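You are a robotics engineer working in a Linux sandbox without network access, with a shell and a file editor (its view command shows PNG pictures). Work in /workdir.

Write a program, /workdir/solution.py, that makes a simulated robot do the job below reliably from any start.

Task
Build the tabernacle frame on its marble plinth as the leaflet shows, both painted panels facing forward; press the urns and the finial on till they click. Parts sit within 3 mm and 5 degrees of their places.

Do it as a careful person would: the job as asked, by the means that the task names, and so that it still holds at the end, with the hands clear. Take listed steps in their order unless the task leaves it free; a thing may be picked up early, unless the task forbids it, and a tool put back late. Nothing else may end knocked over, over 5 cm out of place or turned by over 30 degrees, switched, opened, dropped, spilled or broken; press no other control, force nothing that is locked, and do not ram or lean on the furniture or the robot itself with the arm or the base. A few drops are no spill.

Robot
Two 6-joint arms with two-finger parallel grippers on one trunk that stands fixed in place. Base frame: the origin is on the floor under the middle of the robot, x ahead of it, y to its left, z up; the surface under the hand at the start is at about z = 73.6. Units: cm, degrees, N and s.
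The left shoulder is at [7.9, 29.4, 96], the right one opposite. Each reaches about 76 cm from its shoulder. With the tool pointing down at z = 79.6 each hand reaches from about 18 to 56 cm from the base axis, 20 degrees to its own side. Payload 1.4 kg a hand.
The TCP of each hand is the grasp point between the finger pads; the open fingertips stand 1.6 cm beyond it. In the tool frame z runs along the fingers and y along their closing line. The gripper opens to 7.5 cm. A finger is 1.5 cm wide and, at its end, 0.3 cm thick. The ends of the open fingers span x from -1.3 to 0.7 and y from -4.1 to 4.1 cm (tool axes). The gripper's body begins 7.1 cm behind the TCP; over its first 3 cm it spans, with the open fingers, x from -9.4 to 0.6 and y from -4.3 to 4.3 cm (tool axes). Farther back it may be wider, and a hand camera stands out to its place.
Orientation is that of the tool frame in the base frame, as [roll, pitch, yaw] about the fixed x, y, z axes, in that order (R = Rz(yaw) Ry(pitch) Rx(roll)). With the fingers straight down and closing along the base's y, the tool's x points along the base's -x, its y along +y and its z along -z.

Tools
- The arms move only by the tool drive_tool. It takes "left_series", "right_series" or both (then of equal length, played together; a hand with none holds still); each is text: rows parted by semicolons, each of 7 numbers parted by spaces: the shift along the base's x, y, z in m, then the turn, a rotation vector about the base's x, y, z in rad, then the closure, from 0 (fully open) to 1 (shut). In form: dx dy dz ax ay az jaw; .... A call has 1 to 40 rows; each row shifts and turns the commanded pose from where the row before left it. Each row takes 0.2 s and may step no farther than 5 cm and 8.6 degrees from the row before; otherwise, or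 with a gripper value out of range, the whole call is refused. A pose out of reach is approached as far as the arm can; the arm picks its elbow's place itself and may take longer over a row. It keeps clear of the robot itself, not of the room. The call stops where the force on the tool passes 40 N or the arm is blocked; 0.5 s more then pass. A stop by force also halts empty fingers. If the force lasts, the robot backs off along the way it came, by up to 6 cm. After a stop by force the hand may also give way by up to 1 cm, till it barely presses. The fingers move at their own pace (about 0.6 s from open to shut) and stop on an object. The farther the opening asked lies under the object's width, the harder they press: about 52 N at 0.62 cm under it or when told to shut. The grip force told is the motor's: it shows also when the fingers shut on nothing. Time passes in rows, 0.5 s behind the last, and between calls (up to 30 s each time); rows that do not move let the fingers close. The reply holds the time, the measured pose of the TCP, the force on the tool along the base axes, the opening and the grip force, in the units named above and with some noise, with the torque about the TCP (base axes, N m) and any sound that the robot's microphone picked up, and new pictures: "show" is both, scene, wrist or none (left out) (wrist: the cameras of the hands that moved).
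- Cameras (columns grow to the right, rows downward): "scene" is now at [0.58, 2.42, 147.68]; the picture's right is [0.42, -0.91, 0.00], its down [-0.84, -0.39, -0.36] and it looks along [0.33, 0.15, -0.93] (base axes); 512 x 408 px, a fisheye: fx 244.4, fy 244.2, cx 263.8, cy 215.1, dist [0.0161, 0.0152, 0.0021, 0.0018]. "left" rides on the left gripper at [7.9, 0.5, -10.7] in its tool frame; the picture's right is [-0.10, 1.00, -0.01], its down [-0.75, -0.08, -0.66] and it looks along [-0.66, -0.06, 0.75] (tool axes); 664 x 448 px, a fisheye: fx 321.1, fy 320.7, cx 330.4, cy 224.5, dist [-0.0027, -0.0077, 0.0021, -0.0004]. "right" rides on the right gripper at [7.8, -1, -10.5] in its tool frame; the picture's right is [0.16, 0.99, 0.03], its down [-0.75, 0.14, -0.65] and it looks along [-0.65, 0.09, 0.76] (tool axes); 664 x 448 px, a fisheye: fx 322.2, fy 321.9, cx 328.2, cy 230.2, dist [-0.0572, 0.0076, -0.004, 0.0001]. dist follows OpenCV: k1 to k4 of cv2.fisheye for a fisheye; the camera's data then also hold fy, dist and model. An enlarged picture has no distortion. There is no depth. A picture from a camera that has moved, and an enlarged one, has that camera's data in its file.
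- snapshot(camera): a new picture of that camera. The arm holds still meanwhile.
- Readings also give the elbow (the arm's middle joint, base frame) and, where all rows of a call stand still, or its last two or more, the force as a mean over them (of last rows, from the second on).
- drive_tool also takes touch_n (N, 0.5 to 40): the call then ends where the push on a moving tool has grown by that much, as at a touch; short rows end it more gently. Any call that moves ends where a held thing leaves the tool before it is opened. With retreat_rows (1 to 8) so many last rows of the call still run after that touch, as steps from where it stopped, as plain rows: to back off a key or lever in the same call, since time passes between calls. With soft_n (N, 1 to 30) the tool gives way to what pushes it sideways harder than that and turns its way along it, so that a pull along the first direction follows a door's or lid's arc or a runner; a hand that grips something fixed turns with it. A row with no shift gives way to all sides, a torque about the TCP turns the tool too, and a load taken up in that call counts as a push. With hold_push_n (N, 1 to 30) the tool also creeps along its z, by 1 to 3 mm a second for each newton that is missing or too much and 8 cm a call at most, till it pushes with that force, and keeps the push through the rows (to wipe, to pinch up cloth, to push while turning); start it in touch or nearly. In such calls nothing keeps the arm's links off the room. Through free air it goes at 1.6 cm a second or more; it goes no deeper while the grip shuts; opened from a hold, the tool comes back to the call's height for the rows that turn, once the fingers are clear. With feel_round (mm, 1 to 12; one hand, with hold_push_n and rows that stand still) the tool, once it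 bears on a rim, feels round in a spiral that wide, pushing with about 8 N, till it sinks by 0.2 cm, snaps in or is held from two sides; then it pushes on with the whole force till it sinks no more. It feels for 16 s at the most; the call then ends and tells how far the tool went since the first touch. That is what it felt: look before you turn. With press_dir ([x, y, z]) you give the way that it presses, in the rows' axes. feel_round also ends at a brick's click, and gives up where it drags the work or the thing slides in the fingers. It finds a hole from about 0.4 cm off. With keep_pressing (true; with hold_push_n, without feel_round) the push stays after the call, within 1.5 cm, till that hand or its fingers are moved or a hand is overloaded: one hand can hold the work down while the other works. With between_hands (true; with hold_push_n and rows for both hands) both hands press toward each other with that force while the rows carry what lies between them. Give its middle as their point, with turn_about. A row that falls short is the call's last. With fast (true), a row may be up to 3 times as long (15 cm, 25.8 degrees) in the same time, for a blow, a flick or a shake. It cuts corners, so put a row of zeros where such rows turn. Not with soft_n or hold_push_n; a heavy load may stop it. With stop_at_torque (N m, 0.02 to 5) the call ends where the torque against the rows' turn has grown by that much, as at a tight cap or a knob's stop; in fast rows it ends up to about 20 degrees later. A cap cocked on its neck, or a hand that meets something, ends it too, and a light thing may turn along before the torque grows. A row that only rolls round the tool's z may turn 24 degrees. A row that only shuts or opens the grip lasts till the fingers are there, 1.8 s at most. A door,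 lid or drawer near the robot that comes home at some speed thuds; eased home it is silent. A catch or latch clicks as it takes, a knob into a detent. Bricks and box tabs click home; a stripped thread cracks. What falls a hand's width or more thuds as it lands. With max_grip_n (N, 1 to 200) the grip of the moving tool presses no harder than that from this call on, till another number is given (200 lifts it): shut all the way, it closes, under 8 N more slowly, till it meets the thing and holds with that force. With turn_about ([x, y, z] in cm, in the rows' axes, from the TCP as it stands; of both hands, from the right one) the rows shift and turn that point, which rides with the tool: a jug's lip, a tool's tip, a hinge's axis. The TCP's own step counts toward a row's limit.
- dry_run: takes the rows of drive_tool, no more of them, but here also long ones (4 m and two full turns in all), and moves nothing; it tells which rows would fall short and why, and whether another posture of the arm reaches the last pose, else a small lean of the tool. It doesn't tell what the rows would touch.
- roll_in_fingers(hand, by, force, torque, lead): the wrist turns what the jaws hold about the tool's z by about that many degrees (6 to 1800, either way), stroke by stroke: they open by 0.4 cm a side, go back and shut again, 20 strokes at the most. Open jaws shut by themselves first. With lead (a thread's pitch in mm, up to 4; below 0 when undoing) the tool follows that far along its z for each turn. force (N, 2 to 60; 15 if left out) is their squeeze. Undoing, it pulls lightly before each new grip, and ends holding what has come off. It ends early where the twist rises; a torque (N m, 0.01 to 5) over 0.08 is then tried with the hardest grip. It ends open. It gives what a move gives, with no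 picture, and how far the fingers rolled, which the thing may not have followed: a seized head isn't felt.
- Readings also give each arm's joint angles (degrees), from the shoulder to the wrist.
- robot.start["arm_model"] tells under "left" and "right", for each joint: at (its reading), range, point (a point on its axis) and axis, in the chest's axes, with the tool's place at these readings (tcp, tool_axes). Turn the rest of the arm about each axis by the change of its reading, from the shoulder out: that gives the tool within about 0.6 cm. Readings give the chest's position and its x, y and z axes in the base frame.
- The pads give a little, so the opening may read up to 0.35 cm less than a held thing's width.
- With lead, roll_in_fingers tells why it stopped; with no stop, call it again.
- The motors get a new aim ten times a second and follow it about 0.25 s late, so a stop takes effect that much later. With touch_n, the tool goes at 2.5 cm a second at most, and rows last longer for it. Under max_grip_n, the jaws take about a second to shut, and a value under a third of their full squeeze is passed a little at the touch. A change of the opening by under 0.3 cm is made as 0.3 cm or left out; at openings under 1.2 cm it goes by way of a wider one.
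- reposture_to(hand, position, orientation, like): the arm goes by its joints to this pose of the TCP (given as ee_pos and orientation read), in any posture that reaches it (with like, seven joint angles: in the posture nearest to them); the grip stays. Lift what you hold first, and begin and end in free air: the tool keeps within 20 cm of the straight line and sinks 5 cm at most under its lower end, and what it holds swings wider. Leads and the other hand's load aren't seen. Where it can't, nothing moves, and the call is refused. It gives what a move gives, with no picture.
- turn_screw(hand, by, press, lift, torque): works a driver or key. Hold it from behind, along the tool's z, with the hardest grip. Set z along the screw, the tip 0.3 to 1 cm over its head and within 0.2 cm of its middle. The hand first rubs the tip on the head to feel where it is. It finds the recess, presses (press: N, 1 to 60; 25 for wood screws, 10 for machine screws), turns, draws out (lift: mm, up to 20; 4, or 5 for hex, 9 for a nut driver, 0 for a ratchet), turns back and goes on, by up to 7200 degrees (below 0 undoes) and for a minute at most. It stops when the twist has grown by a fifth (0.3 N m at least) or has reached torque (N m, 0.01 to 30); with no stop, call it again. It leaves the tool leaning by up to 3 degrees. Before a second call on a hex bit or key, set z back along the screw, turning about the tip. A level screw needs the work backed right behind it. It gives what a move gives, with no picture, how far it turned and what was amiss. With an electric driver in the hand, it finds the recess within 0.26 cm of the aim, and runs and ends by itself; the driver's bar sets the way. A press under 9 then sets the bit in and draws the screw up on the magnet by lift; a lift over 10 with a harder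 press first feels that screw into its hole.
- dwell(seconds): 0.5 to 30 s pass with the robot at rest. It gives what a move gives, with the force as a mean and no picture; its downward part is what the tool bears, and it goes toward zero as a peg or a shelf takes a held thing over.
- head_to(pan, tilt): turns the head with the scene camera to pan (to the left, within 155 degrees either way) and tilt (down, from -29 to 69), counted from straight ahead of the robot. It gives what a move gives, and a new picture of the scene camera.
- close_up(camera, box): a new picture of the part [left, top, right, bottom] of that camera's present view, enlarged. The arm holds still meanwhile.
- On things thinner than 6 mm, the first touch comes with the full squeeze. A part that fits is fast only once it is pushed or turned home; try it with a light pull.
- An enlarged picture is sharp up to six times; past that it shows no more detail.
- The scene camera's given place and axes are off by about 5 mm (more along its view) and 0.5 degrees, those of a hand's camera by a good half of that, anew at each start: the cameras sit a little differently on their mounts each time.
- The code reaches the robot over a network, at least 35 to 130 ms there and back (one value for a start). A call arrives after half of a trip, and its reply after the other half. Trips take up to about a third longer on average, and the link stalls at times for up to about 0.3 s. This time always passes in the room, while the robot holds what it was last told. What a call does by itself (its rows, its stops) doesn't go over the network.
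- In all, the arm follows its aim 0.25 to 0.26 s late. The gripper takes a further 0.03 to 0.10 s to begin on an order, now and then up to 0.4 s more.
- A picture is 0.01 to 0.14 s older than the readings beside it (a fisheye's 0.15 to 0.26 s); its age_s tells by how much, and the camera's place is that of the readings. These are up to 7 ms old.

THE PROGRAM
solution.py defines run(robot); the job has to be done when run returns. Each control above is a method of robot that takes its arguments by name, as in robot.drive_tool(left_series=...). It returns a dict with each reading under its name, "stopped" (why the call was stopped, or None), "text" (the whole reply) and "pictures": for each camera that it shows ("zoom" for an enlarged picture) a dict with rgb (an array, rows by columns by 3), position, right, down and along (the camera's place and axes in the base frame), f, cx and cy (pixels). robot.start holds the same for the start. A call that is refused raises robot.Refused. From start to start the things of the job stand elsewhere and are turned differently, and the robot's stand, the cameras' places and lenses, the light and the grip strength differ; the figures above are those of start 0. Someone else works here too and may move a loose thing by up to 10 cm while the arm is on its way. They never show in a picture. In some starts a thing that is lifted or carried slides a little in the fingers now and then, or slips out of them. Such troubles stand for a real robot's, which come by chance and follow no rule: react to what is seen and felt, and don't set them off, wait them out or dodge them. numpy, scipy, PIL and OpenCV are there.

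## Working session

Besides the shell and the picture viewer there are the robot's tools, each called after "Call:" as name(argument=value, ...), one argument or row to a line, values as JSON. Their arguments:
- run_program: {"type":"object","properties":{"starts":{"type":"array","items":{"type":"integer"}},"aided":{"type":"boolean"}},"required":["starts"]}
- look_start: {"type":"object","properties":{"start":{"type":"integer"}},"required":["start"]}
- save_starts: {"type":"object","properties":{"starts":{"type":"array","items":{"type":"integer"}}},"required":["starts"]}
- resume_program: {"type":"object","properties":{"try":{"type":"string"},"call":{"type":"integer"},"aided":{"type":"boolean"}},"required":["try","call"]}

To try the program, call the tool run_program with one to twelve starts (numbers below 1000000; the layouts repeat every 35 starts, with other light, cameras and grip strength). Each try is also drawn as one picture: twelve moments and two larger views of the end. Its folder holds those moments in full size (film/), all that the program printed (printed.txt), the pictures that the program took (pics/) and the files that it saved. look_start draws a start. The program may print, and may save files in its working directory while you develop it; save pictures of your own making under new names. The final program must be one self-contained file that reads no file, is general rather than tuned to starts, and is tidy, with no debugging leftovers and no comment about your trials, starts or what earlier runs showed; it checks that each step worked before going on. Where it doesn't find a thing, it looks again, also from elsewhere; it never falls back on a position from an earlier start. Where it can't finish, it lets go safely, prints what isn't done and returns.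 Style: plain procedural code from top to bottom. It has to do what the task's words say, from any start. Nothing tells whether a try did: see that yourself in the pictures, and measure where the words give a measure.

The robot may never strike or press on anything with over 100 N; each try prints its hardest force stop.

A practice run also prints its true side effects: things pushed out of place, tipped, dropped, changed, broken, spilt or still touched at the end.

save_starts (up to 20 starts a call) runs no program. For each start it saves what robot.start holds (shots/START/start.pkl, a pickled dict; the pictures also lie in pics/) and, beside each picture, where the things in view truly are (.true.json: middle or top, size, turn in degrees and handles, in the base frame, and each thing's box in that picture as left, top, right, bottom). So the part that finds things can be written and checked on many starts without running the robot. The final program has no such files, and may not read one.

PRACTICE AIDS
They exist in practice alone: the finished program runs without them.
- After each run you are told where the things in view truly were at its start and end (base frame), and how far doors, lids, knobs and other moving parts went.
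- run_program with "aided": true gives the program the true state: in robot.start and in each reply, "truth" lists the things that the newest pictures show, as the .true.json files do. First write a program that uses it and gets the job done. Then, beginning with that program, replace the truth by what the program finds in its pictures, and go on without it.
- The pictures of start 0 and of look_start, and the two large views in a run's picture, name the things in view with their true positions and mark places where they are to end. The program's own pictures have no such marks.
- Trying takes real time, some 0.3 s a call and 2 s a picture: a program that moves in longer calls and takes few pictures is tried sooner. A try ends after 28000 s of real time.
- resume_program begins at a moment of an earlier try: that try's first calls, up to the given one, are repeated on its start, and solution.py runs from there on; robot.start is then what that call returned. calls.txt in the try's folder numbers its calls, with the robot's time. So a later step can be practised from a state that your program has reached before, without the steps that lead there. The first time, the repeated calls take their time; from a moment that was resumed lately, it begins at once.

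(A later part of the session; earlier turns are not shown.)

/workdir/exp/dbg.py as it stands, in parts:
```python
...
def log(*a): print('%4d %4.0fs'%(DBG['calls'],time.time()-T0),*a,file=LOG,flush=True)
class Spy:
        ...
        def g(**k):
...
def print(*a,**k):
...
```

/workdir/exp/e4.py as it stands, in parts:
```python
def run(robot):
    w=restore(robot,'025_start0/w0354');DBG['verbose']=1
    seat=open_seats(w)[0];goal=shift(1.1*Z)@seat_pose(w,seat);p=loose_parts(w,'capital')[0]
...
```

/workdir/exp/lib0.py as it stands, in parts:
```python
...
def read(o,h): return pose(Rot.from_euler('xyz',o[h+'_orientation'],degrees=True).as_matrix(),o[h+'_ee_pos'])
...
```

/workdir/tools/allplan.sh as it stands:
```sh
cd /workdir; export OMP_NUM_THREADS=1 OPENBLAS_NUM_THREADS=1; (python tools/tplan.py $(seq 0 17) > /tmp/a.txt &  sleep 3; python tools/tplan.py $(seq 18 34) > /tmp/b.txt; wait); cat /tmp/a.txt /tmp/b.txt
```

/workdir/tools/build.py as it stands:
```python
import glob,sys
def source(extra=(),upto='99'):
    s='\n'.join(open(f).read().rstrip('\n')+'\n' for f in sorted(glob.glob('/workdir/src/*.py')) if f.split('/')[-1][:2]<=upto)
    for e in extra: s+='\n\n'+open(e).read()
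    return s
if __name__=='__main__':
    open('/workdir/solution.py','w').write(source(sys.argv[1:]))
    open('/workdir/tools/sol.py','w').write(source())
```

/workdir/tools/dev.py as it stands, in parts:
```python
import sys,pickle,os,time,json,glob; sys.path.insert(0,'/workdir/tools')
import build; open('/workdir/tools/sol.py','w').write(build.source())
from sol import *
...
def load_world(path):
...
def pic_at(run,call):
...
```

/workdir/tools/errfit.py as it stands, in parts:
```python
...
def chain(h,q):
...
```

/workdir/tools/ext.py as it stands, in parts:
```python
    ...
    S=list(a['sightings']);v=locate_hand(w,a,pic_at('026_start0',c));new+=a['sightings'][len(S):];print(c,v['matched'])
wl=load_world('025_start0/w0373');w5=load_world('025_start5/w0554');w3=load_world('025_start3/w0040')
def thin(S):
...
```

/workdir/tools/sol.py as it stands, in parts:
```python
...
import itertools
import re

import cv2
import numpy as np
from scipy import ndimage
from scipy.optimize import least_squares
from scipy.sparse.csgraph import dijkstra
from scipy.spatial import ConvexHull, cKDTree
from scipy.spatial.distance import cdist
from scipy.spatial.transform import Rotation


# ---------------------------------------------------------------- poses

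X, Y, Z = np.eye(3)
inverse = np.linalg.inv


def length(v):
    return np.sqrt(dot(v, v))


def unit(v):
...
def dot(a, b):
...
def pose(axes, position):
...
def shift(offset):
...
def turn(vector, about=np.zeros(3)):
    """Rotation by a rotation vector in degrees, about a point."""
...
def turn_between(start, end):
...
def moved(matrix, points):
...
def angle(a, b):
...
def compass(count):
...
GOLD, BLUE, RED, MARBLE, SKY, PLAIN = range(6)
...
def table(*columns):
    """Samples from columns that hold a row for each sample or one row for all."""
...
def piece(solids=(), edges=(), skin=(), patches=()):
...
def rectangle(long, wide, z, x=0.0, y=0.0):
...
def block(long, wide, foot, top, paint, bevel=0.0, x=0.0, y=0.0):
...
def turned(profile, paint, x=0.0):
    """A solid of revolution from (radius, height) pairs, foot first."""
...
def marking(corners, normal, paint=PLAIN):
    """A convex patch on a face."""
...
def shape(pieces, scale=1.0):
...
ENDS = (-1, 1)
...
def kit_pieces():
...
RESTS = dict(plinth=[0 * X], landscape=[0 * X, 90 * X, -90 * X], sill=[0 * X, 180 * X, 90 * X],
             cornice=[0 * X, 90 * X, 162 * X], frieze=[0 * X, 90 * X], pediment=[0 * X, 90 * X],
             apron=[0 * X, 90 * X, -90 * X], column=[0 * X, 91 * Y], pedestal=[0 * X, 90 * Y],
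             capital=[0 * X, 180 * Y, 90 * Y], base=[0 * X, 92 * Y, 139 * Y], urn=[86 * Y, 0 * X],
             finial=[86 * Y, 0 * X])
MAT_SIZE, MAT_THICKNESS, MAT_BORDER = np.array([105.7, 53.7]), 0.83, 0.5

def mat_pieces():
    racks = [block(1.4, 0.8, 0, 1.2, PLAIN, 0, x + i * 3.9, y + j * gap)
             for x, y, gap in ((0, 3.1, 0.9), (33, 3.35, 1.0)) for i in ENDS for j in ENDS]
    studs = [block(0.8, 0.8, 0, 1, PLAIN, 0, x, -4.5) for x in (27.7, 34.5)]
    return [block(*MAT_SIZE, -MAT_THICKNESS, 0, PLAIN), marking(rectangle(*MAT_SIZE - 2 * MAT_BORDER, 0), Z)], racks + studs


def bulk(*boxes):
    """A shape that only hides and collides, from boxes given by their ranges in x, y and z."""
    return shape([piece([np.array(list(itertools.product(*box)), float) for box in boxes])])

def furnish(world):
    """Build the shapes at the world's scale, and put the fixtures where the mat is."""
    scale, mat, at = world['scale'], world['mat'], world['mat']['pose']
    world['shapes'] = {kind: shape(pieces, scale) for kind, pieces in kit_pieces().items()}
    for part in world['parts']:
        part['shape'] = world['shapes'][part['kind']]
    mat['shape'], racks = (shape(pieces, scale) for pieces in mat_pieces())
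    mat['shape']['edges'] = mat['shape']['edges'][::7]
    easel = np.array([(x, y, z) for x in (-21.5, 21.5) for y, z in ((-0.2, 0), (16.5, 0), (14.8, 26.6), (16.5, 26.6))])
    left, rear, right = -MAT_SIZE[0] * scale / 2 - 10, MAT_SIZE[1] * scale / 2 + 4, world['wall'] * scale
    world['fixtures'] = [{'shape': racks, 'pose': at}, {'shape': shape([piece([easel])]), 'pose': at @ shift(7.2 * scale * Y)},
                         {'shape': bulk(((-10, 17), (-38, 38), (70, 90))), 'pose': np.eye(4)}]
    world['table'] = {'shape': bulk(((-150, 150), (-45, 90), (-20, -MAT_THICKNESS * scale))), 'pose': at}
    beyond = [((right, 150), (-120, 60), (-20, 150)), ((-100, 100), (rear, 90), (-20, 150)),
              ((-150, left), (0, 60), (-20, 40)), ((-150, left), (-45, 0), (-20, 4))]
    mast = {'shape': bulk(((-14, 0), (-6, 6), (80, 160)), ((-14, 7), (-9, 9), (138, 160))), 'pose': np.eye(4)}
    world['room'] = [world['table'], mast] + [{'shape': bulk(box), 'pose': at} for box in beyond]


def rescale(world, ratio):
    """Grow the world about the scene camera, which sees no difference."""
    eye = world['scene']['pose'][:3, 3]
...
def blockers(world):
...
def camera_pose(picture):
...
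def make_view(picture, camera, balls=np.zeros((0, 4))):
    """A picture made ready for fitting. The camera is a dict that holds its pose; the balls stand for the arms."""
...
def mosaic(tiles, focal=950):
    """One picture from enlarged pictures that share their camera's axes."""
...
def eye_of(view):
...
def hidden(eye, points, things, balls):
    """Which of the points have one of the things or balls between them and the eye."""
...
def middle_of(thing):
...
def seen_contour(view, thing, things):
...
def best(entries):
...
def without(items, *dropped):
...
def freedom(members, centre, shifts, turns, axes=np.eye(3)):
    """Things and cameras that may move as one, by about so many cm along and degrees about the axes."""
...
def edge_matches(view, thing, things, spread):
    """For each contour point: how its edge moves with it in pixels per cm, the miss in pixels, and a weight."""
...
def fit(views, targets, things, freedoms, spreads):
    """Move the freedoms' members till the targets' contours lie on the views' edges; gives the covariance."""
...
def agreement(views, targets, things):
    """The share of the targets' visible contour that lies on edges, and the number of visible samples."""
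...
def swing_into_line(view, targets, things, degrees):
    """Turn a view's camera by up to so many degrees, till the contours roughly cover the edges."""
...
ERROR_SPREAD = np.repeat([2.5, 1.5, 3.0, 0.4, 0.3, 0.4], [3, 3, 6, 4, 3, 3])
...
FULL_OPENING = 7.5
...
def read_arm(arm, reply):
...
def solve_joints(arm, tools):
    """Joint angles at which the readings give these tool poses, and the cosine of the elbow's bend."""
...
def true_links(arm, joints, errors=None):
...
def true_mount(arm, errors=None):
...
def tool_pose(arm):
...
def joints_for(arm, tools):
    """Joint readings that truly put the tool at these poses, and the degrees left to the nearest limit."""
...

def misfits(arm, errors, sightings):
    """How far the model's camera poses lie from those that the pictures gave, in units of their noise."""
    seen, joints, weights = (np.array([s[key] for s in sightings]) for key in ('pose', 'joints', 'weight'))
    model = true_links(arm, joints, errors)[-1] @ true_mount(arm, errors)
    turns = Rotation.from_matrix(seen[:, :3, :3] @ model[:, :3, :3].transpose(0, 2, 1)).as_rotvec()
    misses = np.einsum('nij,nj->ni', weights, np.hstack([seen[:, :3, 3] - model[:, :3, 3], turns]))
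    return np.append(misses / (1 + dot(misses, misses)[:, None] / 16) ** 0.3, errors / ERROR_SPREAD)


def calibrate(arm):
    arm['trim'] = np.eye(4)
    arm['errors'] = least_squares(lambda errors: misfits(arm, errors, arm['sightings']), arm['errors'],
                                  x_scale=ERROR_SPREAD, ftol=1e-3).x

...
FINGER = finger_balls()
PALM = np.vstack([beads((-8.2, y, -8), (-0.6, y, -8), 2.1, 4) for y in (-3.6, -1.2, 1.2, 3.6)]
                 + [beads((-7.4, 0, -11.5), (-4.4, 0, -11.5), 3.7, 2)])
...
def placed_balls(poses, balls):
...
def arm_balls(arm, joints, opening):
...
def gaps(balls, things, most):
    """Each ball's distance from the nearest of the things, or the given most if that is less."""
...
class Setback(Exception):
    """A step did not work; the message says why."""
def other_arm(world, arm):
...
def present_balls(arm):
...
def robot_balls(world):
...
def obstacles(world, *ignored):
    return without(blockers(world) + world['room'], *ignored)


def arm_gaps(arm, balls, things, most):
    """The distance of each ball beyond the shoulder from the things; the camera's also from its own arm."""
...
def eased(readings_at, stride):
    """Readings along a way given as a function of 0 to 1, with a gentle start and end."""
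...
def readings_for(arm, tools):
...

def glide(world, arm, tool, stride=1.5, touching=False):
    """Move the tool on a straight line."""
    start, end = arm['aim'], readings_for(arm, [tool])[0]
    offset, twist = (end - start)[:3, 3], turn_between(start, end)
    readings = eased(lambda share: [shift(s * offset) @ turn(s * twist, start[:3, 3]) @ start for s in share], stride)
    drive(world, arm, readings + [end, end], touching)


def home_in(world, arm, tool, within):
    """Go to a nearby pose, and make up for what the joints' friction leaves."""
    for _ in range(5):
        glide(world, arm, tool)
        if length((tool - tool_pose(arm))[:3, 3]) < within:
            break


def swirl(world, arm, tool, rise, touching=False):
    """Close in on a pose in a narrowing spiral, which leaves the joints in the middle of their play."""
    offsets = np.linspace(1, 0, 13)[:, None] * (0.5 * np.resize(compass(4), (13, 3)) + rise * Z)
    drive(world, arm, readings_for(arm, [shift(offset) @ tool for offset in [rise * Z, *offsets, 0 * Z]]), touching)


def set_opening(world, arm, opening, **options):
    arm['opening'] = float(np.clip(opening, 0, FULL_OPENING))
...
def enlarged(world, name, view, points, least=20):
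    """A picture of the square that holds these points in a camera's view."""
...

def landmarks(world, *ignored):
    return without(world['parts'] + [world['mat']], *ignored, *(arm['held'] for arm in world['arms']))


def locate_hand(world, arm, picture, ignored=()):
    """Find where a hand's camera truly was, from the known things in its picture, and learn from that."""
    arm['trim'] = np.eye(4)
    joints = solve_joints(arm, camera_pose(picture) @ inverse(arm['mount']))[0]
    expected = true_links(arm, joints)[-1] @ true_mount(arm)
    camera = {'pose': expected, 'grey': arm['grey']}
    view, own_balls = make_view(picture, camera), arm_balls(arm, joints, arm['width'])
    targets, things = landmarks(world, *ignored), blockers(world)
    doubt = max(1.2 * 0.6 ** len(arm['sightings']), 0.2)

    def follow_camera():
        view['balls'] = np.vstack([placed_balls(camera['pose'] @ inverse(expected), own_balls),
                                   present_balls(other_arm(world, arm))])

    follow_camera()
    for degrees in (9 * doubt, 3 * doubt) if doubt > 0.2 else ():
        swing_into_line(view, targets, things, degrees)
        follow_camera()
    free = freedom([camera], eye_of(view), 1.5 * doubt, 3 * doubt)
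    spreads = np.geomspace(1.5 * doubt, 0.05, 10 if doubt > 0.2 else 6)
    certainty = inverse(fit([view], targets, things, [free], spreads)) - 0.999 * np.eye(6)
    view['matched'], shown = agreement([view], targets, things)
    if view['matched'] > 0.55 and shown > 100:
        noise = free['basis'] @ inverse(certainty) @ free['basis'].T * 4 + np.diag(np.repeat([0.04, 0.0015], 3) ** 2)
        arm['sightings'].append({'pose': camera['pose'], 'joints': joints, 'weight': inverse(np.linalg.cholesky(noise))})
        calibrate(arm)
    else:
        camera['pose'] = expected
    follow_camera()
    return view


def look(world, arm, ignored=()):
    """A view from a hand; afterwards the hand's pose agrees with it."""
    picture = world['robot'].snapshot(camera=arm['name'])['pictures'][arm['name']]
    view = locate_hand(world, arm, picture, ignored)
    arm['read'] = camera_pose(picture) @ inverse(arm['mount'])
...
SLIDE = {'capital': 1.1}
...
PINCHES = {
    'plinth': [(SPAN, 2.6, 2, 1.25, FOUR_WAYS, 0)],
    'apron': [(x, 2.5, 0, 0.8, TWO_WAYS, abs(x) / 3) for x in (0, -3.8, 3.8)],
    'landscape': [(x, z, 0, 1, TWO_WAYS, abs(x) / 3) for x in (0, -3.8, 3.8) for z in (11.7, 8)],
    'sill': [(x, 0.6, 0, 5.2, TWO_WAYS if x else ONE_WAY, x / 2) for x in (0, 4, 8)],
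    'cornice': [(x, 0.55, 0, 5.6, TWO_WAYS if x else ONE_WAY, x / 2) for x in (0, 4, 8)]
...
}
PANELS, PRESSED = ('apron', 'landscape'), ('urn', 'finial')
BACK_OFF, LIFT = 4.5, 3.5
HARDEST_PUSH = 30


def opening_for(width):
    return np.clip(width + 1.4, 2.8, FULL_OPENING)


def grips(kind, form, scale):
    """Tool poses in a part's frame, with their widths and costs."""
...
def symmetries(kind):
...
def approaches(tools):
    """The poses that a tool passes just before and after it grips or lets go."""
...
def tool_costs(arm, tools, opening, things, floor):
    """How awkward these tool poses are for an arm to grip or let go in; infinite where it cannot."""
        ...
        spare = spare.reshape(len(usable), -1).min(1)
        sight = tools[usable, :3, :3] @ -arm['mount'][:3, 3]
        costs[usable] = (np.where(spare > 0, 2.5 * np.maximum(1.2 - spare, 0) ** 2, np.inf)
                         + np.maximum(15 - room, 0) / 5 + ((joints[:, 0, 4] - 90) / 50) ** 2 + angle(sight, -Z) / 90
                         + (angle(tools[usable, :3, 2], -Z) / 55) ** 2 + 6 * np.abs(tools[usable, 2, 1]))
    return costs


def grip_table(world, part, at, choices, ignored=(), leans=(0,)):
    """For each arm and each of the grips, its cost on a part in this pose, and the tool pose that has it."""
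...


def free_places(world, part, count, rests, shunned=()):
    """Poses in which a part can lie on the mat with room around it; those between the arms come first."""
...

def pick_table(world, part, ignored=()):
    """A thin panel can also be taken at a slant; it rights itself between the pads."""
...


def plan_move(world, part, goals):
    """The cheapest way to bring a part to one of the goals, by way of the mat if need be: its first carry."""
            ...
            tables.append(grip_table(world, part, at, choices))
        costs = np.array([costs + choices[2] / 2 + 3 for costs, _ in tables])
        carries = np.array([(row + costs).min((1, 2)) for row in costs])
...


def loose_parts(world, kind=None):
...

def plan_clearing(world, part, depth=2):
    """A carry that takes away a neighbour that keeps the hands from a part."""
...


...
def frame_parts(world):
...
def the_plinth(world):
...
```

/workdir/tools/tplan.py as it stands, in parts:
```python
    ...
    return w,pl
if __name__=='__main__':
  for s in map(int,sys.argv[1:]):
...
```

```bash
cd /workdir
cd tools && cat > t1.py <<'E'
from dev import *
def views_of(run,lo=0):
    ds=sorted(glob.glob(f'/workdir/runs/{run}/w*.pkl'));out=[]
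    for l in open(f'/workdir/runs/{run}/log.txt'):
        f=l.split()
        if f[2]=='look' and int(f[0])>max(int(ds[0][-8:-4]),lo): out.append((int(f[0]),f[3],[d for d in ds if int(d[-8:-4])<=int(f[0])][-1]))
    return out
for run in('025_start5','025_start0'):
    V=[];seen=set()
    for c,n,d in views_of(run):
        if (c-int(d[-8:-4]))>3: continue
        w=load_world(d[14:-4]);a=w['arms'][n=='right'];a['width']=5
        v=locate_hand(w,a,pic_at(run,c))
        if v['matched']>.65: V.append((v,w))
    s=w['scale'];M=w['mat']['pose'];print(run,len(V),s)
    B=[[x+i*3.9,y+j*g,1.3,.7,1.3] for x,y,g in((0,3.1,.9),(33,3.35,1.)) for i in ENDS for j in ENDS]+[[x,-4.5,.7,.7,1] for x in(27.7,34.5)]
    for k,b in enumerate(np.array(B)):
        for sp in(.25,.2,.15,.1,.1,.05,.05):
            t=dict(shape=shape([block(b[2],b[3],0,b[4],PLAIN) if k<8 else turned([(b[2]/2,0),(b[2]/2,b[4])],PLAIN)],s),pose=M@shift([b[0]*s,b[1]*s,0]));N=np.eye(5)*3;g=np.zeros(5);sh=mt=0
            for v,w in V:
                m=edge_matches(v,t,w['parts']+w['fixtures'][1:]+[t],sp)
                if m is None: continue
                L=moved(inverse(t['pose']),m['points'])/s;r=m['rates']@M[:3,:3]*s
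                J=np.c_[r[:,:2],r*L/b[2:]]
                if k>=8: J[:,2]+=J[:,3]*b[3]/b[2];J[:,3]=0
                N+=J.T@(J*m['trust'][:,None]);g+=J.T@(m['trust']*m['misses']);sh+=m['shown'];mt+=m['matched']
            b=b+np.linalg.solve(N,g)
        print(b,'%.2f %d'%(mt/sh,sh))
E
python t1.py
```

```text
025_start5 40 0.9818631719082521
[-3.95  2.21  1.32  0.73  1.  ] 0.75 407
[-3.94  3.89  1.3   0.75  1.01] 0.69 366
[4.03 2.18 1.29 0.73 0.99] 0.74 425
[4.04 3.87 1.3  0.74 1.01] 0.72 407
[29.17  2.62  1.31  0.73  1.57] 0.73 662
[29.16  4.47  1.37  0.77  1.59] 0.68 671
[36.76  2.64  1.32  0.75  1.56] 0.74 573
[36.77  4.49  1.48  0.64  1.39] 0.58 514
[27.47 -4.72  0.65  0.7   0.65] 0.83 360
[34.48 -4.71  0.67  0.7   0.63] 0.82 340
025_start0 23 1.0023197176447585
[-4.01  2.2   1.31  0.75  0.96] 0.64 225
[-3.99  3.88  1.3   0.77  0.97] 0.67 185
[4.02 2.17 1.34 0.75 0.97] 0.72 250
[4.01 3.86 1.34 0.73 1.  ] 0.78 253
[29.14  2.54  1.32  0.72  1.63] 0.76 348
[29.14  4.43  1.33  0.76  1.62] 0.78 169
[36.74  2.55  1.33  0.67  1.66] 0.60 308
[36.56  4.27  1.42  0.77  1.28] 0.50 119
[27.46 -4.76  0.65  0.7   0.67] 0.84 205
[34.38 -4.73  0.58  0.7   0.85] 0.75 161
```

```bash
cd /workdir && cp -r src src_bak025 && python - <<'E'
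import re
def sub(f,a,b,n=1):
    s=open(f).read();assert s.count(a)>=1,(f,a);open(f,'w').write(s.replace(a,b) if n==0 else s.replace(a,b,n))
open('tools/ed.py','w').write('''import re
def sub(f,a,b):
    import glob
    f=glob.glob('/workdir/src/'+f+'*')[0] if '/' not in f else '/workdir/'+f
    s=open(f).read();assert s.count(a)==1,(f,s.count(a),a);open(f,'w').write(s.replace(a,b))
def fn(name,new):
    """replace a top-level function in src"""
    import glob
    for f in glob.glob('/workdir/src/*.py'):
        s=open(f).read();m=re.search(r'^def %s\\(.*?(?=\\n\\n\\n|\\Z)'%name,s,re.S|re.M)
        if m:
            t=s[:m.start()]+new.strip('\\n')+s[m.end():] if new.strip() else s[:m.start()]+s[m.end():].lstrip('\\n')
            open(f,'w').write(t.rstrip('\\n')+'\\n');return
    raise KeyError(name)
''')
E
cat > tools/build.py <<'E'
import glob,sys,re
def source(extra=()):
    s='\n'.join(open(f).read().rstrip('\n')+'\n' for f in sorted(glob.glob('/workdir/src/*.py')))
    if not extra: s=re.sub(r'^ *(log|shot)\(.*\n','',s,flags=re.M)
    for e in extra: s+='\n\n'+open(e).read()
    return s
if __name__=='__main__':
    open('/workdir/solution.py','w').write(source(sys.argv[1:]))
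    open('/workdir/tools/sol.py','w').write(source())
E
cd tools && python - <<'E'
from ed import *
fn('mat_pieces','''
def mat_pieces():
    racks = [block(1.31, 0.74, 0, high, PLAIN, 0, x + i * span, y + j * gap)
             for x, y, span, gap, high in ((0, 3.03, 4, 0.84, 1), (32.95, 3.52, 3.8, 0.93, 1.6))
             for i in ENDS for j in ENDS]
    studs = [block(0.6, 0.6, 0, 0.65, PLAIN, 0.15, x, -4.73) for x in (27.47, 34.45)]
    border = marking(rectangle(*MAT_SIZE - 2 * MAT_BORDER, 0), Z)
    return [block(*MAT_SIZE, -MAT_THICKNESS, 0, PLAIN), border], racks + studs
''')
sub('62','(-3.6, -1.2, 1.2, 3.6)','(-2.8, -0.9, 0.9, 2.8)')
sub('65',"return without(blockers(world) + world['room'], *ignored)","return without(blockers(world) + world['room'] + world['ghosts'], *ignored)")
fn('drive','''
def between(start, end, shares):
    offset, twist = (end - start)[:3, 3], turn_between(start, end)
    return [shift(share * offset) @ turn(share * twist, start[:3, 3]) @ start for share in shares]


def rows_for(start, end, jaw):
    offset, twist = (end - start)[:3, 3], turn_between(start, end)
    count = int(max(length(offset) / 4.9, length(twist) / 8.5)) + 1
    return [' '.join('%.6f' % v for v in [*offset / 100 / count, *np.radians(twist) / count, jaw])] * count


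def drive(world, arm, readings, touching=False, **options):
    """Command the arm so that, unhindered, it would give these readings.

    The arm's aim is the reading that its command stands for; after a move in free air that is the actual one.
    """
    robot, jaw = world['robot'], 1 - arm['opening'] / FULL_OPENING
    rows = [row for a, b in zip([arm['aim'], *readings], readings) for row in rows_for(a, b, jaw)]
    for first in range(0, len(rows), 40):
        try:
            reply = robot.drive_tool(**{arm['name'] + '_series': '; '.join(rows[first:first + 40])}, **options)
        except robot.Refused as why:
            raise Setback('a move of the %s arm was refused: %s' % (arm['name'], why))
        for each in world['arms']:
            read_arm(each, reply)
        arm['aim'] = readings[-1] if touching and not reply['stopped'] else arm['read']
        if arm['held'] and re.search('heard:.*(snap|click)', reply['text']):
            arm['held']['clicked'] = True
        if reply['stopped']:
            raise Setback('the %s arm was %s' % (arm['name'], reply['stopped']))
''')
fn('glide','''
def glide(world, arm, tool, stride=1.5, touching=False):
    """Move the tool on a straight line."""
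    start, end = arm['aim'], readings_for(arm, [tool])[0]
    drive(world, arm, eased(lambda shares: between(start, end, shares), stride) + [end, end], touching)
''')
fn('home_in','''
def home_in(world, arm, tool, within):
    """Go to a nearby pose, and make up for what the joints' friction leaves."""
    owed = 0 * Z
    for attempt in range(3):
        glide(world, arm, tool)
        miss = (tool - tool_pose(arm))[:3, 3]
        if length(miss) < within:
            break
        if attempt and length(miss) > max(0.8, 0.5 * length(owed)):
            arm['aim'] = shift(owed + miss) @ arm['aim']
            glide(world, arm, tool_pose(arm))
            raise Setback('the %s hand is held up' % arm['name'])
        owed = owed + miss
''')
fn('landmarks','''
def landmarks(world, *ignored):
    return without(world['parts'] + [world['mat'], world['racks']], *ignored, *(arm['held'] for arm in world['arms']))


def glance(world, part):
    """An enlarged view of a part from the scene camera, in a list that is empty if the part is hidden."""
    camera, balls, middle = dict(world['scene']), robot_balls(world), middle_of(part)
    overview = dict(world['overview'], balls=balls[balls[:, 3] > FINGER[:, 3].max()])
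    if len(seen_contour(overview, part, blockers(world))[0]) < 30:
        return []
    around = middle + (part['shape']['radius'] + 3) * moved(pose(camera['pose'][:3, :3], 0), compass(4))
    view = make_view(mosaic([enlarged(world, 'scene', overview, around, 35)], 1200), camera, balls)
    fit([view], landmarks(world, part), blockers(world), [freedom([camera], middle, 0.1, 0.1)], (0.1, 0.07, 0.04))
    return [view]
''')
fn('locate_hand','''
def locate_hand(world, arm, picture, ignored=()):
    """Find where a hand's camera truly was, from the known things in its picture, and learn from that."""
    arm['trim'] = np.eye(4)
    joints = solve_joints(arm, camera_pose(picture) @ inverse(arm['mount']))[0]
    expected = true_links(arm, joints)[-1] @ true_mount(arm)
    camera = {'grey': arm['grey']}
    view, own_balls = make_view(picture, camera), arm_balls(arm, joints, arm['width'])
    targets, things = landmarks(world, *ignored), blockers(world)

    def put_camera(at):
        camera['pose'] = at
        view['balls'] = np.vstack([placed_balls(at @ inverse(expected), own_balls),
                                   present_balls(other_arm(world, arm))])

    least_doubt, tried = max(1.2 * 0.6 ** len(arm['sightings']), 0.2), [(0.55, expected, None)]
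    for doubt, swings in ((least_doubt, (9, 3) if least_doubt > 0.2 else ()), (0.6, ()), (0.8, (5, 2))):
        put_camera(expected)
        for degrees in swings:
            swing_into_line(view, targets, things, degrees * doubt)
            put_camera(camera['pose'])
        free = freedom([camera], eye_of(view), 1.5 * doubt, 3 * doubt)
        spreads = np.geomspace(1.5 * doubt, 0.05, 10 if doubt > 0.2 else 6)
        certainty = inverse(fit([view], targets, things, [free], spreads)) - 0.999 * np.eye(6)
        noise = free['basis'] @ inverse(certainty) @ free['basis'].T * 4 + np.diag(np.repeat([0.04, 0.0015], 3) ** 2)
        matched, shown = agreement([view], targets, things)
        tried.append((matched * (shown > 100) - 0.03 * (doubt != least_doubt), camera['pose'], noise))
        if best(tried)[0] > 0.72:
            break
    view['matched'], at, noise = best(tried)
    put_camera(at)
    if noise is not None:
        arm['sightings'].append({'pose': at, 'joints': joints, 'weight': inverse(np.linalg.cholesky(noise))})
        calibrate(arm)
    return view
''')
fn('misfits','''
def misfits(arm, errors, sightings):
    """How far the model's camera poses lie from those that the pictures gave, in units of their noise.

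    Sightings from much the same posture count as one.
    """
    seen, joints, weights = (np.array([s[key] for s in sightings]) for key in ('pose', 'joints', 'weight'))
    model = true_links(arm, joints, errors)[-1] @ true_mount(arm, errors)
    turns = Rotation.from_matrix(seen[:, :3, :3] @ model[:, :3, :3].transpose(0, 2, 1)).as_rotvec()
    misses = np.einsum('nij,nj->ni', weights, np.hstack([seen[:, :3, 3] - model[:, :3, 3], turns]))
    discount = (1 + dot(misses, misses) / 16) ** 0.3 * np.sqrt((cdist(joints, joints) < 12).sum(1))
    return np.append(misses / discount[:, None], errors / ERROR_SPREAD)
''')
fn('furnish','''
def furnish(world):
    """Build the shapes at the world's scale, and put the fixtures where the mat is."""
    scale, mat, at = world['scale'], world['mat'], world['mat']['pose']
    world['shapes'] = {kind: shape(pieces, scale) for kind, pieces in kit_pieces().items()}
    for part in world['parts']:
        part['shape'] = world['shapes'][part['kind']]
    mat['shape'], racks = (shape(pieces, scale) for pieces in mat_pieces())
    mat['shape']['edges'] = mat['shape']['edges'][::7]
    world['racks'] = {'shape': racks, 'pose': at}
    wedge = [(x, y, z) for x in (-21.1, 21.1) for y, z in ((-0.2, 0), (16.5, 0), (14.8, 26.6), (16.5, 26.6))]
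    world['easel'] = {'shape': shape([piece([np.array(wedge)])]), 'pose': at @ shift(7.2 * scale * Y)}
    crossbar = {'shape': bulk(((-10, 17), (-38, 38), (70, 90))), 'pose': np.eye(4)}
    world['fixtures'] = [world['racks'], world['easel'], crossbar]
    world['table'] = {'shape': bulk(((-150, 150), (-45, 90), (-20, -MAT_THICKNESS * scale))), 'pose': at}
    left, rear, right = -MAT_SIZE[0] * scale / 2 - 10, MAT_SIZE[1] * scale / 2 + 4, world['wall'] * scale
    beyond = [((right, 150), (-120, 60), (-20, 150)), ((-100, 100), (rear, 90), (-20, 150)),
              ((-150, left), (0, 60), (-20, 40)), ((-150, left), (-45, 0), (-20, 4))]
    mast = {'shape': bulk(((-14, 0), (-6, 6), (80, 160)), ((-14, 7), (-9, 9), (138, 160))), 'pose': np.eye(4)}
    world['room'] = [world['table'], mast] + [{'shape': bulk(box), 'pose': at} for box in beyond]
''')
E
```

```text
(no output)
```

```bash
cd /workdir/tools && python - <<'E'
from ed import *
sub('80',"""PANELS, PRESSED = ('apron', 'landscape'), ('urn', 'finial')
""","""PANELS, PRESSED = ('apron', 'landscape'), ('urn', 'finial')

# Parts with flat sides can be taken askew by once or twice these turns; they right themselves between the pads.
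SLANTS = {'apron': 12 * X, 'landscape': 12 * X, 'capital': 11 * Z, 'pedestal': 11 * Z}
""")
fn('opening_for','''
def opening_for(width):
    return np.clip(1.15 * width + 1.1, 2.8, FULL_OPENING)
''')
sub('80',"""                         + np.maximum(15 - room, 0) / 5 + ((joints[:, 0, 4] - 90) / 50) ** 2 + angle(sight, -Z) / 90
""","""                         + np.maximum(15 - room, 0) / 5 + (np.maximum(30 - bend, 0) / 8) ** 2
                         + ((joints[:, 0, 4] - 90) / 50) ** 2 + angle(sight, -Z) / 90
""")
sub('80',"""        sight = tools[usable, :3, :3] @ -arm['mount'][:3, 3]
""","""        sight, bend = tools[usable, :3, :3] @ -arm['mount'][:3, 3], joints[..., 2].min(1) - arm['crook']
""")
fn('grip_table','''
def grip_table(world, part, at, choices, slants=(0,)):
    """For each arm and each of the grips, its cost on a part in this pose, and the tool pose that has it."""
    upright, widths, _ = choices
    variants = []
    for slant in slants:
        askew = turn(slant * SLANTS.get(part['kind'], Z)) @ upright
        askew[:, :3, 3] = upright[:, :3, 3]
        variants += [(at @ turned_round @ askew, 5 * abs(slant)) for turned_round in symmetries(part['kind'])]
    tools, extra = map(np.array, zip(*variants))
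    mat = world['mat']
    floor = min(mat['pose'][2, 3], moved(at, part['shape']['corners'])[:, 2].min())
    things = obstacles(world, part, world['table'], mat if floor > mat['pose'][2, 3] - 0.1 else None)
    costs = np.zeros((2, *tools.shape[:2])) + extra[:, None]
    for (side, arm), width in itertools.product(enumerate(world['arms']), set(widths.round(1))):
        some = widths.round(1) == width
        found = tool_costs(arm, tools[:, some].reshape(-1, 4, 4), opening_for(width), things, floor)
        costs[side][:, some] += found.reshape(len(tools), -1)
    return costs.min(1), tools[costs.argmin(1), np.arange(len(widths))]
''')
fn('pick_table','''
def pick_table(world, part):
    slants = range(-2, 3) if part['kind'] in SLANTS else (0,)
    return grip_table(world, part, part['pose'], world['grips'][part['kind']], slants)


def grudges(world, tools):
    """Added costs for tool poses like those that went wrong."""
    costs = np.zeros(tools.shape[:-2])
    for failed in world['failures']:
        apart = (tools - failed)[..., :3, :] / [0.5, 0.5, 0.5, 3]
        costs += 8 * np.exp(-(apart ** 2).sum((-2, -1)))
    return costs
''')
sub('80',"costs = np.array([costs + choices[2] / 2 + 3 for costs, _ in tables])","costs = np.array([costs + grudges(world, tools) + choices[2] / 2 + 3 for costs, tools in tables])")
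fn('plan_clearing','''
def plan_aside(world, part, shunned):
    """A carry that takes a part well away from some things."""
    move = plan_move(world, part, list(free_places(world, part, 4, RESTS[part['kind']][:1], shunned)))
    return move and dict(move, final=False)


def plan_clearing(world, part, goals, depth=2):
    """A carry that takes away a neighbour that keeps the hands from a part or from its goal."""
    ends = [dict(part, pose=at) for at in (part['pose'], *goals)]
    near = [other for other in without(loose_parts(world), part)
            if gaps(table(middle_of(other), other['shape']['radius']), ends, 13) < 12]
    for group in itertools.chain(*(itertools.combinations(near, count) for count in (1, 2, 3))):
        cleared = dict(world, parts=without(world['parts'], *group))
        tables = [pick_table(cleared, part)] + [grip_table(cleared, part, at, world['grips'][part['kind']]) for at in goals]
        if all(np.isfinite(costs).any() for costs, _ in tables):
            for other in group:
                move = plan_aside(world, other, ends) or (depth > 1 and plan_clearing(world, other, [], depth - 1))
                if move:
                    return move
    return None


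def plan_rescue(world):
    """A carry that takes a part from where the rising frame would keep the hands from it."""
    plinth, seats = the_plinth(world), open_seats(world)
    for part in loose_parts(world):
        if not part.get('free') and length(middle_of(part) - middle_of(plinth)) < 28:
            earlier = seats[:max(k for k, seat in enumerate(seats) if seat[0] == part['kind'])]
            frame = [{'shape': world['shapes'][seat[0]], 'pose': seat_pose(world, seat)} for seat in earlier]
            now, then = (pick_table(dict(world, parts=frame_parts(world) + more), part)[0].min() for more in ([], frame))
            part['free'] = not then > now + 6
            move = not part['free'] and plan_aside(world, part, [plinth])
            if move:
                return move
    return None


def plan_step(world, seat):
    """The next carry toward filling a seat."""
    parts, goal = loose_parts(world, seat[0]), shift(SLIDE.get(seat[0], 0) * Z) @ seat_pose(world, seat)
    for plan in (plan_move, plan_clearing):
        moves = list(filter(None, (plan(world, part, [goal]) for part in parts)))
        if moves:
            return min(moves, key=lambda move: move['cost'])
    raise Setback('no hand can bring the %s to its seat' % seat[0])
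''')
E
cat > tplan.py <<'E'
from dev import *
W=pickle.load(open('/workdir/v/worlds.pkl','rb'))
def prep(s):
    w=W[s];furnish(w);w['grips']={k:grips(k,w['shapes'][k],w['scale']) for k in PINCHES}
    w.update(ghosts=[],failures=[],rearward=X,chance=np.random.default_rng(0))
    return w,the_plinth(w)
if __name__=='__main__':
  for s in map(int,sys.argv[1:]):
    w,pl=prep(s);t0=time.time()
    line=f"{s:2d}:"
    for seat in open_seats(w):
        kind=seat[0];at=seat_pose(w,seat);goal=shift(SLIDE.get(kind,0)*Z)@at
        c=loose_parts(w,kind);line+=' '
        p=c[0] if c else dict(kind=kind,shape=w['shapes'][kind],pose=at)
        if not c: line+='-'
        else:
          for _ in range(6):
            try: mv=plan_rescue(w) or plan_step(w,seat)
            except Setback: line+=f"{kind}-{'PICK' if not np.isfinite(pick_table(w,p)[0]).any() else 'LINK'}";break
            sl=length(turn_between(mv['tool'],max(mv['part']['pose']@symmetries(mv['part']['kind'])@mv['grip'],key=lambda t:np.trace(t[:3,:3].T@mv['tool'][:3,:3]))))
            line+=f"{'' if mv['part']['kind']==kind else '('+mv['part']['kind'][:4]+')'}{mv['arm']['name'][0]}{'p' if mv['width']<.81 and mv['part']['kind']!='apron' else ''}{'/'*round(sl/12)}"+(f"{mv['cost']-6:.0f}" if mv['final'] else '+')
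            mv['part']['pose']=mv['place']
            if mv['final']: p=mv['part'];break
        if not c: w['parts'].append(p)
        p['pose']=at;p['seat']=seat
    print(line,'%.0fs'%(time.time()-t0),flush=True)
E
bash allplan.sh
```

```text
 0: l3 l2 rp7 l2 l5 r5 l2 r2 r+l1 l5 r4 l2 l2 lp17 - l11 - 3s
 1: l2 l2 r4 l2 l4 base-PICK l2 r3 l5 l4 r8 l3 l2 l4 - r5 - 2s
 2: l4 l2 rp7 l1 l4 r4 r2 r1 r2 r+l2 - l2 l2 l7 - l9 r+l4 6s
 3: l/+r2 r4 r2 l+r2 r6 r4 r3 r1 r3 r5 r2 l+r3 l+r3 lp16 - l8 - 3s
 4: l2 l2 r2 l2 l4 l4 l2 r2 r2 l3 r2 l3 l4 lp15 - r+l5 - 4s
 5: l2 l2 l3 l1 l4 l4 l2 l3 l6 l2 l3 l2 l2 lp15 - r7 - 2s
 6: l/10 l3 rp10 l1 r6 r6 r2 r2 r+l2 l2 l5 l2 l2 lp17 - l5 - 3s
 7: r+l2 l2 r2 l3 r6 r4 r4 r1 r2 r10 - r6 l+r4 l+r5 - r6 r4 4s
 8: l/+l2 l2 r3 l2 l4 r5 r3 r1 r6 r+l3 r7 l5 l4 l5 - r+l3 - 3s
 9: l/11 l3 r2 l1 r7 r7 r3 r1 r+l2 l3 l2 l2 l3 l6 - r8 - 2s
10: l3 l2 l2 l1 r+l4 (land)r+r7 l3 r3 r+l2 l6 r+l6 lp22 lp12 lp18 - l5 - 5s
11: l2 l2 l2 l1 l4 r7 l1 l2 l8 r+l2 r+l2 l2 l2 l3 - l11 - 3s
12: r4 r3 rp7 r1 r5 rp14 r1 r1 r+r1 r3 r2 r4 l4 r5 - r+l5 - 5s
13: l/10 l2 r3 l1 l5 (colu)r+(land)r+rp17 r3 r1 l/8 l3 r3 l2 l2 l4 - r+r5 - 5s
14: l2 l2 l2 l9 l4 l6 l1 l1 r+l1 l2 l10 l2 l2 lp15 - r+l7 - 5s
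15: l//15 l2 l3 l3 l4 r7 r3 r3 r+l1 r7 r11 l2 l2 l8 - r6 - 3s
16: (capi)l+l+l2 r3 r4 l1 l4 r4 r2 r1 r2 l2 r2 l3 l4 l3 - l10 - 3s
17: r+r2 r2 rp/18 l2 l4 r6 r2 r2 r+l2 r7 r7 l4 l6 l5 - r6 - 3s
18: l2 l2 r2 l1 l4 r8 r2 r1 r2 l3 r3 l2 l3 l4 - r+l4 - 4s
19: l4 r4 r4 l1 l4 r4 r1 r1 r1 l2 r2 l2 l2 l3 - r+l5 - 4s
20: l/14 r4 rp10 l1 l4 r9 r2 r4 r+l1 l2 r+l2 l2 lp14 l6 - r+r5 - 4s
21: l5 l3 r2 l1 l5 (land)r+r7 r2 r1 l1 r3 r2 l8 l3 l6 - r11 - 4s
22: l5 l2 r2 l1 l4 l4 l3 r1 r+l1 r+l2 r7 l2 l3 l5 - r6 - 4s
23: l//+l3 rp9 pedestal-PICK l2 l5 r6 r4 r3 r+l4 l7 r//19 lp23 lp13 lp16 - r+l4 - 6s
24: l3 l2 l2 l3 l4 r7 l3 r2 r+l1 l3 r7 l2 l3 l4 - r+l4 - 5s
25: l/8 l2 rp8 l1 l6 r5 l3 r3 r+r4 l6 r3 l+r4 r9 lp16 - r+l6 - 5s
26: (urn)l+l/8 l2 l2 l5 l6 - l1 l2 r/+l1 l3 l/11 l5 l4 l7 - l4 l5 4s
27: l/9 l2 - l1 l4 l6 l3 r2 r/+l1 l2 r8 l3 l4 lp15 - r7 r+r5 6s
28: l2 l2 r3 l1 l6 r9 l2 r1 r4 l5 r4 l4 l8 l+r6 - r+l6 - 4s
29: l2 l4 rp8 l1 l4 r4 l3 r2 r+l1 r+l2 r4 l2 l6 l3 - r9 - 3s
30: l/10 r4 r2 l2 r6 (land)r+r6 r2 r1 r2 l3 l4 l4 l3 lp16 - r11 - 3s
31: l/+l2 l2 r2 l1 l4 (land)r/+r6 r3 r1 r+r3 l7 r3 l6 l+r4 lp18 - l9 - 5s
32: r+r2 r3 r6 r2 r4 r4 r1 r1 r2 l4 r4 l4 l5 lp16 - l6 - 3s
33: (urn)r+l//17 l2 r6 l2 l4 l6 l3 r3 r6 l7 r8 lp23 lp13 lp16 - r8 - 4s
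34: l4 l3 r3 l2 l4 r4 l3 r2 l5 l2 - l2 l2 l3 - r7 r9 2s
```

```bash
cd /workdir/tools && cat > t1.py <<'E'
from tplan import *
w,pl=prep(1);p=[p for p in loose_parts(w,'base') if p['pose'][0,3]>60][0]
w0=dict(w,parts=[p])
tools,wd,c=w['grips']['base']
for sl in (0,10,-10,20,-20):
  T=turn(sl*X)@tools;T[:,:3,3]=tools[:,:3,3]
  for a in w['arms']:
    for width in set(wd):
        t=np.vstack(p['pose']@symmetries('base')[:,None]@T[wd==width])
        j,room=joints_for(a,approaches(t));ok=room.min(1)>2
        if not ok.any(): print(sl,a['name'],width,'unreachable');continue
        b=arm_balls(a,j[ok].reshape(-1,6),opening_for(width));g=arm_gaps(a,b,obstacles(w0,p),2)
        sp=(g-np.clip(.25*b[:,3:,3],.1,.6)).reshape(ok.sum(),-1);k=sp.min(1).argmax();i=sp[k].argmin()
        print(sl,a['name'],'%.1f'%width,ok.sum(),'spare %.2f'%sp[k].min(),'ball',i%g.shape[1],i//g.shape[1],b[0,3+i%g.shape[1],3],j[ok][k,0].round())
E
python t1.py
```

```text
0 left 0.8 8 spare -1.35 ball 46 0 1.3857142857142857 [ 36.  73.  45.  20. 120.  28.]
0 left 3.0 41 spare -2.19 ball 45 0 1.3857142857142857 [ 36.  74.  45.  18. 120.  28.]
0 right 0.8 12 spare -0.20 ball 49 0 1.4928571428571429 [ 22.  68.  49.  26.  73. -21.]
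0 right 3.0 43 spare -0.12 ball 105 0 2.1 [ 21.  78.  33.  38.  64. -36.]
10 left 0.8 8 spare -1.48 ball 48 0 1.3857142857142857 [ 36.  70.  51.  13. 115.  10.]
10 left 3.0 40 spare -2.41 ball 48 0 1.3857142857142857 [ 36.  72.  51.  11. 115.  10.]
10 right 0.8 13 spare 0.24 ball 49 0 1.4928571428571429 [21. 60. 72. -1. 74. -1.]
10 right 3.0 46 spare -1.01 ball 49 0 1.4928571428571429 [ 20.  77.  35.  35.  65. -18.]
-10 left 0.8 9 spare -1.05 ball 45 0 1.3857142857142857 [ 37.  74.  41.  25. 125.  48.]
-10 left 3.0 41 spare -1.76 ball 45 0 1.3857142857142857 [ 37.  76.  42.  23. 125.  48.]
-10 right 0.8 13 spare 0.92 ball 121 0 2.5 [ 18.  68.  54.  22.  52. -53.]
-10 right 3.0 42 spare -0.35 ball 20 0 0.19235294117647062 [ 21.  74.  40.  35.  62. -54.]
20 left 0.8 10 spare -1.14 ball 48 0 1.3857142857142857 [ 38.  76.  41.  19. 123.   4.]
20 left 3.0 41 spare -1.96 ball 48 0 1.3857142857142857 [ 38.  77.  41.  17. 123.   4.]
20 right 0.8 20 spare 1.16 ball 57 0 0.19235294117647062 [ 18.  74.  41.  41.  75. 103.]
20 right 3.0 51 spare -0.69 ball 57 0 0.19235294117647062 [ 18.  75.  42.  39.  75. 103.]
-20 left 0.8 11 spare -0.51 ball 45 0 1.3857142857142857 [ 38.  76.  38.  29. 131.  67.]
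-20 left 3.0 43 spare -1.17 ball 41 0 1.0 [ 38.  78.  39.  27. 131.  67.]
-20 right 0.8 20 spare 1.08 ball 121 0 2.5 [ 19.  62.  69.   5.  57. -55.]
-20 right 3.0 53 spare -0.68 ball 20 0 0.19235294117647062 [ 19.  64.  69.   3.  57. -55.]
```

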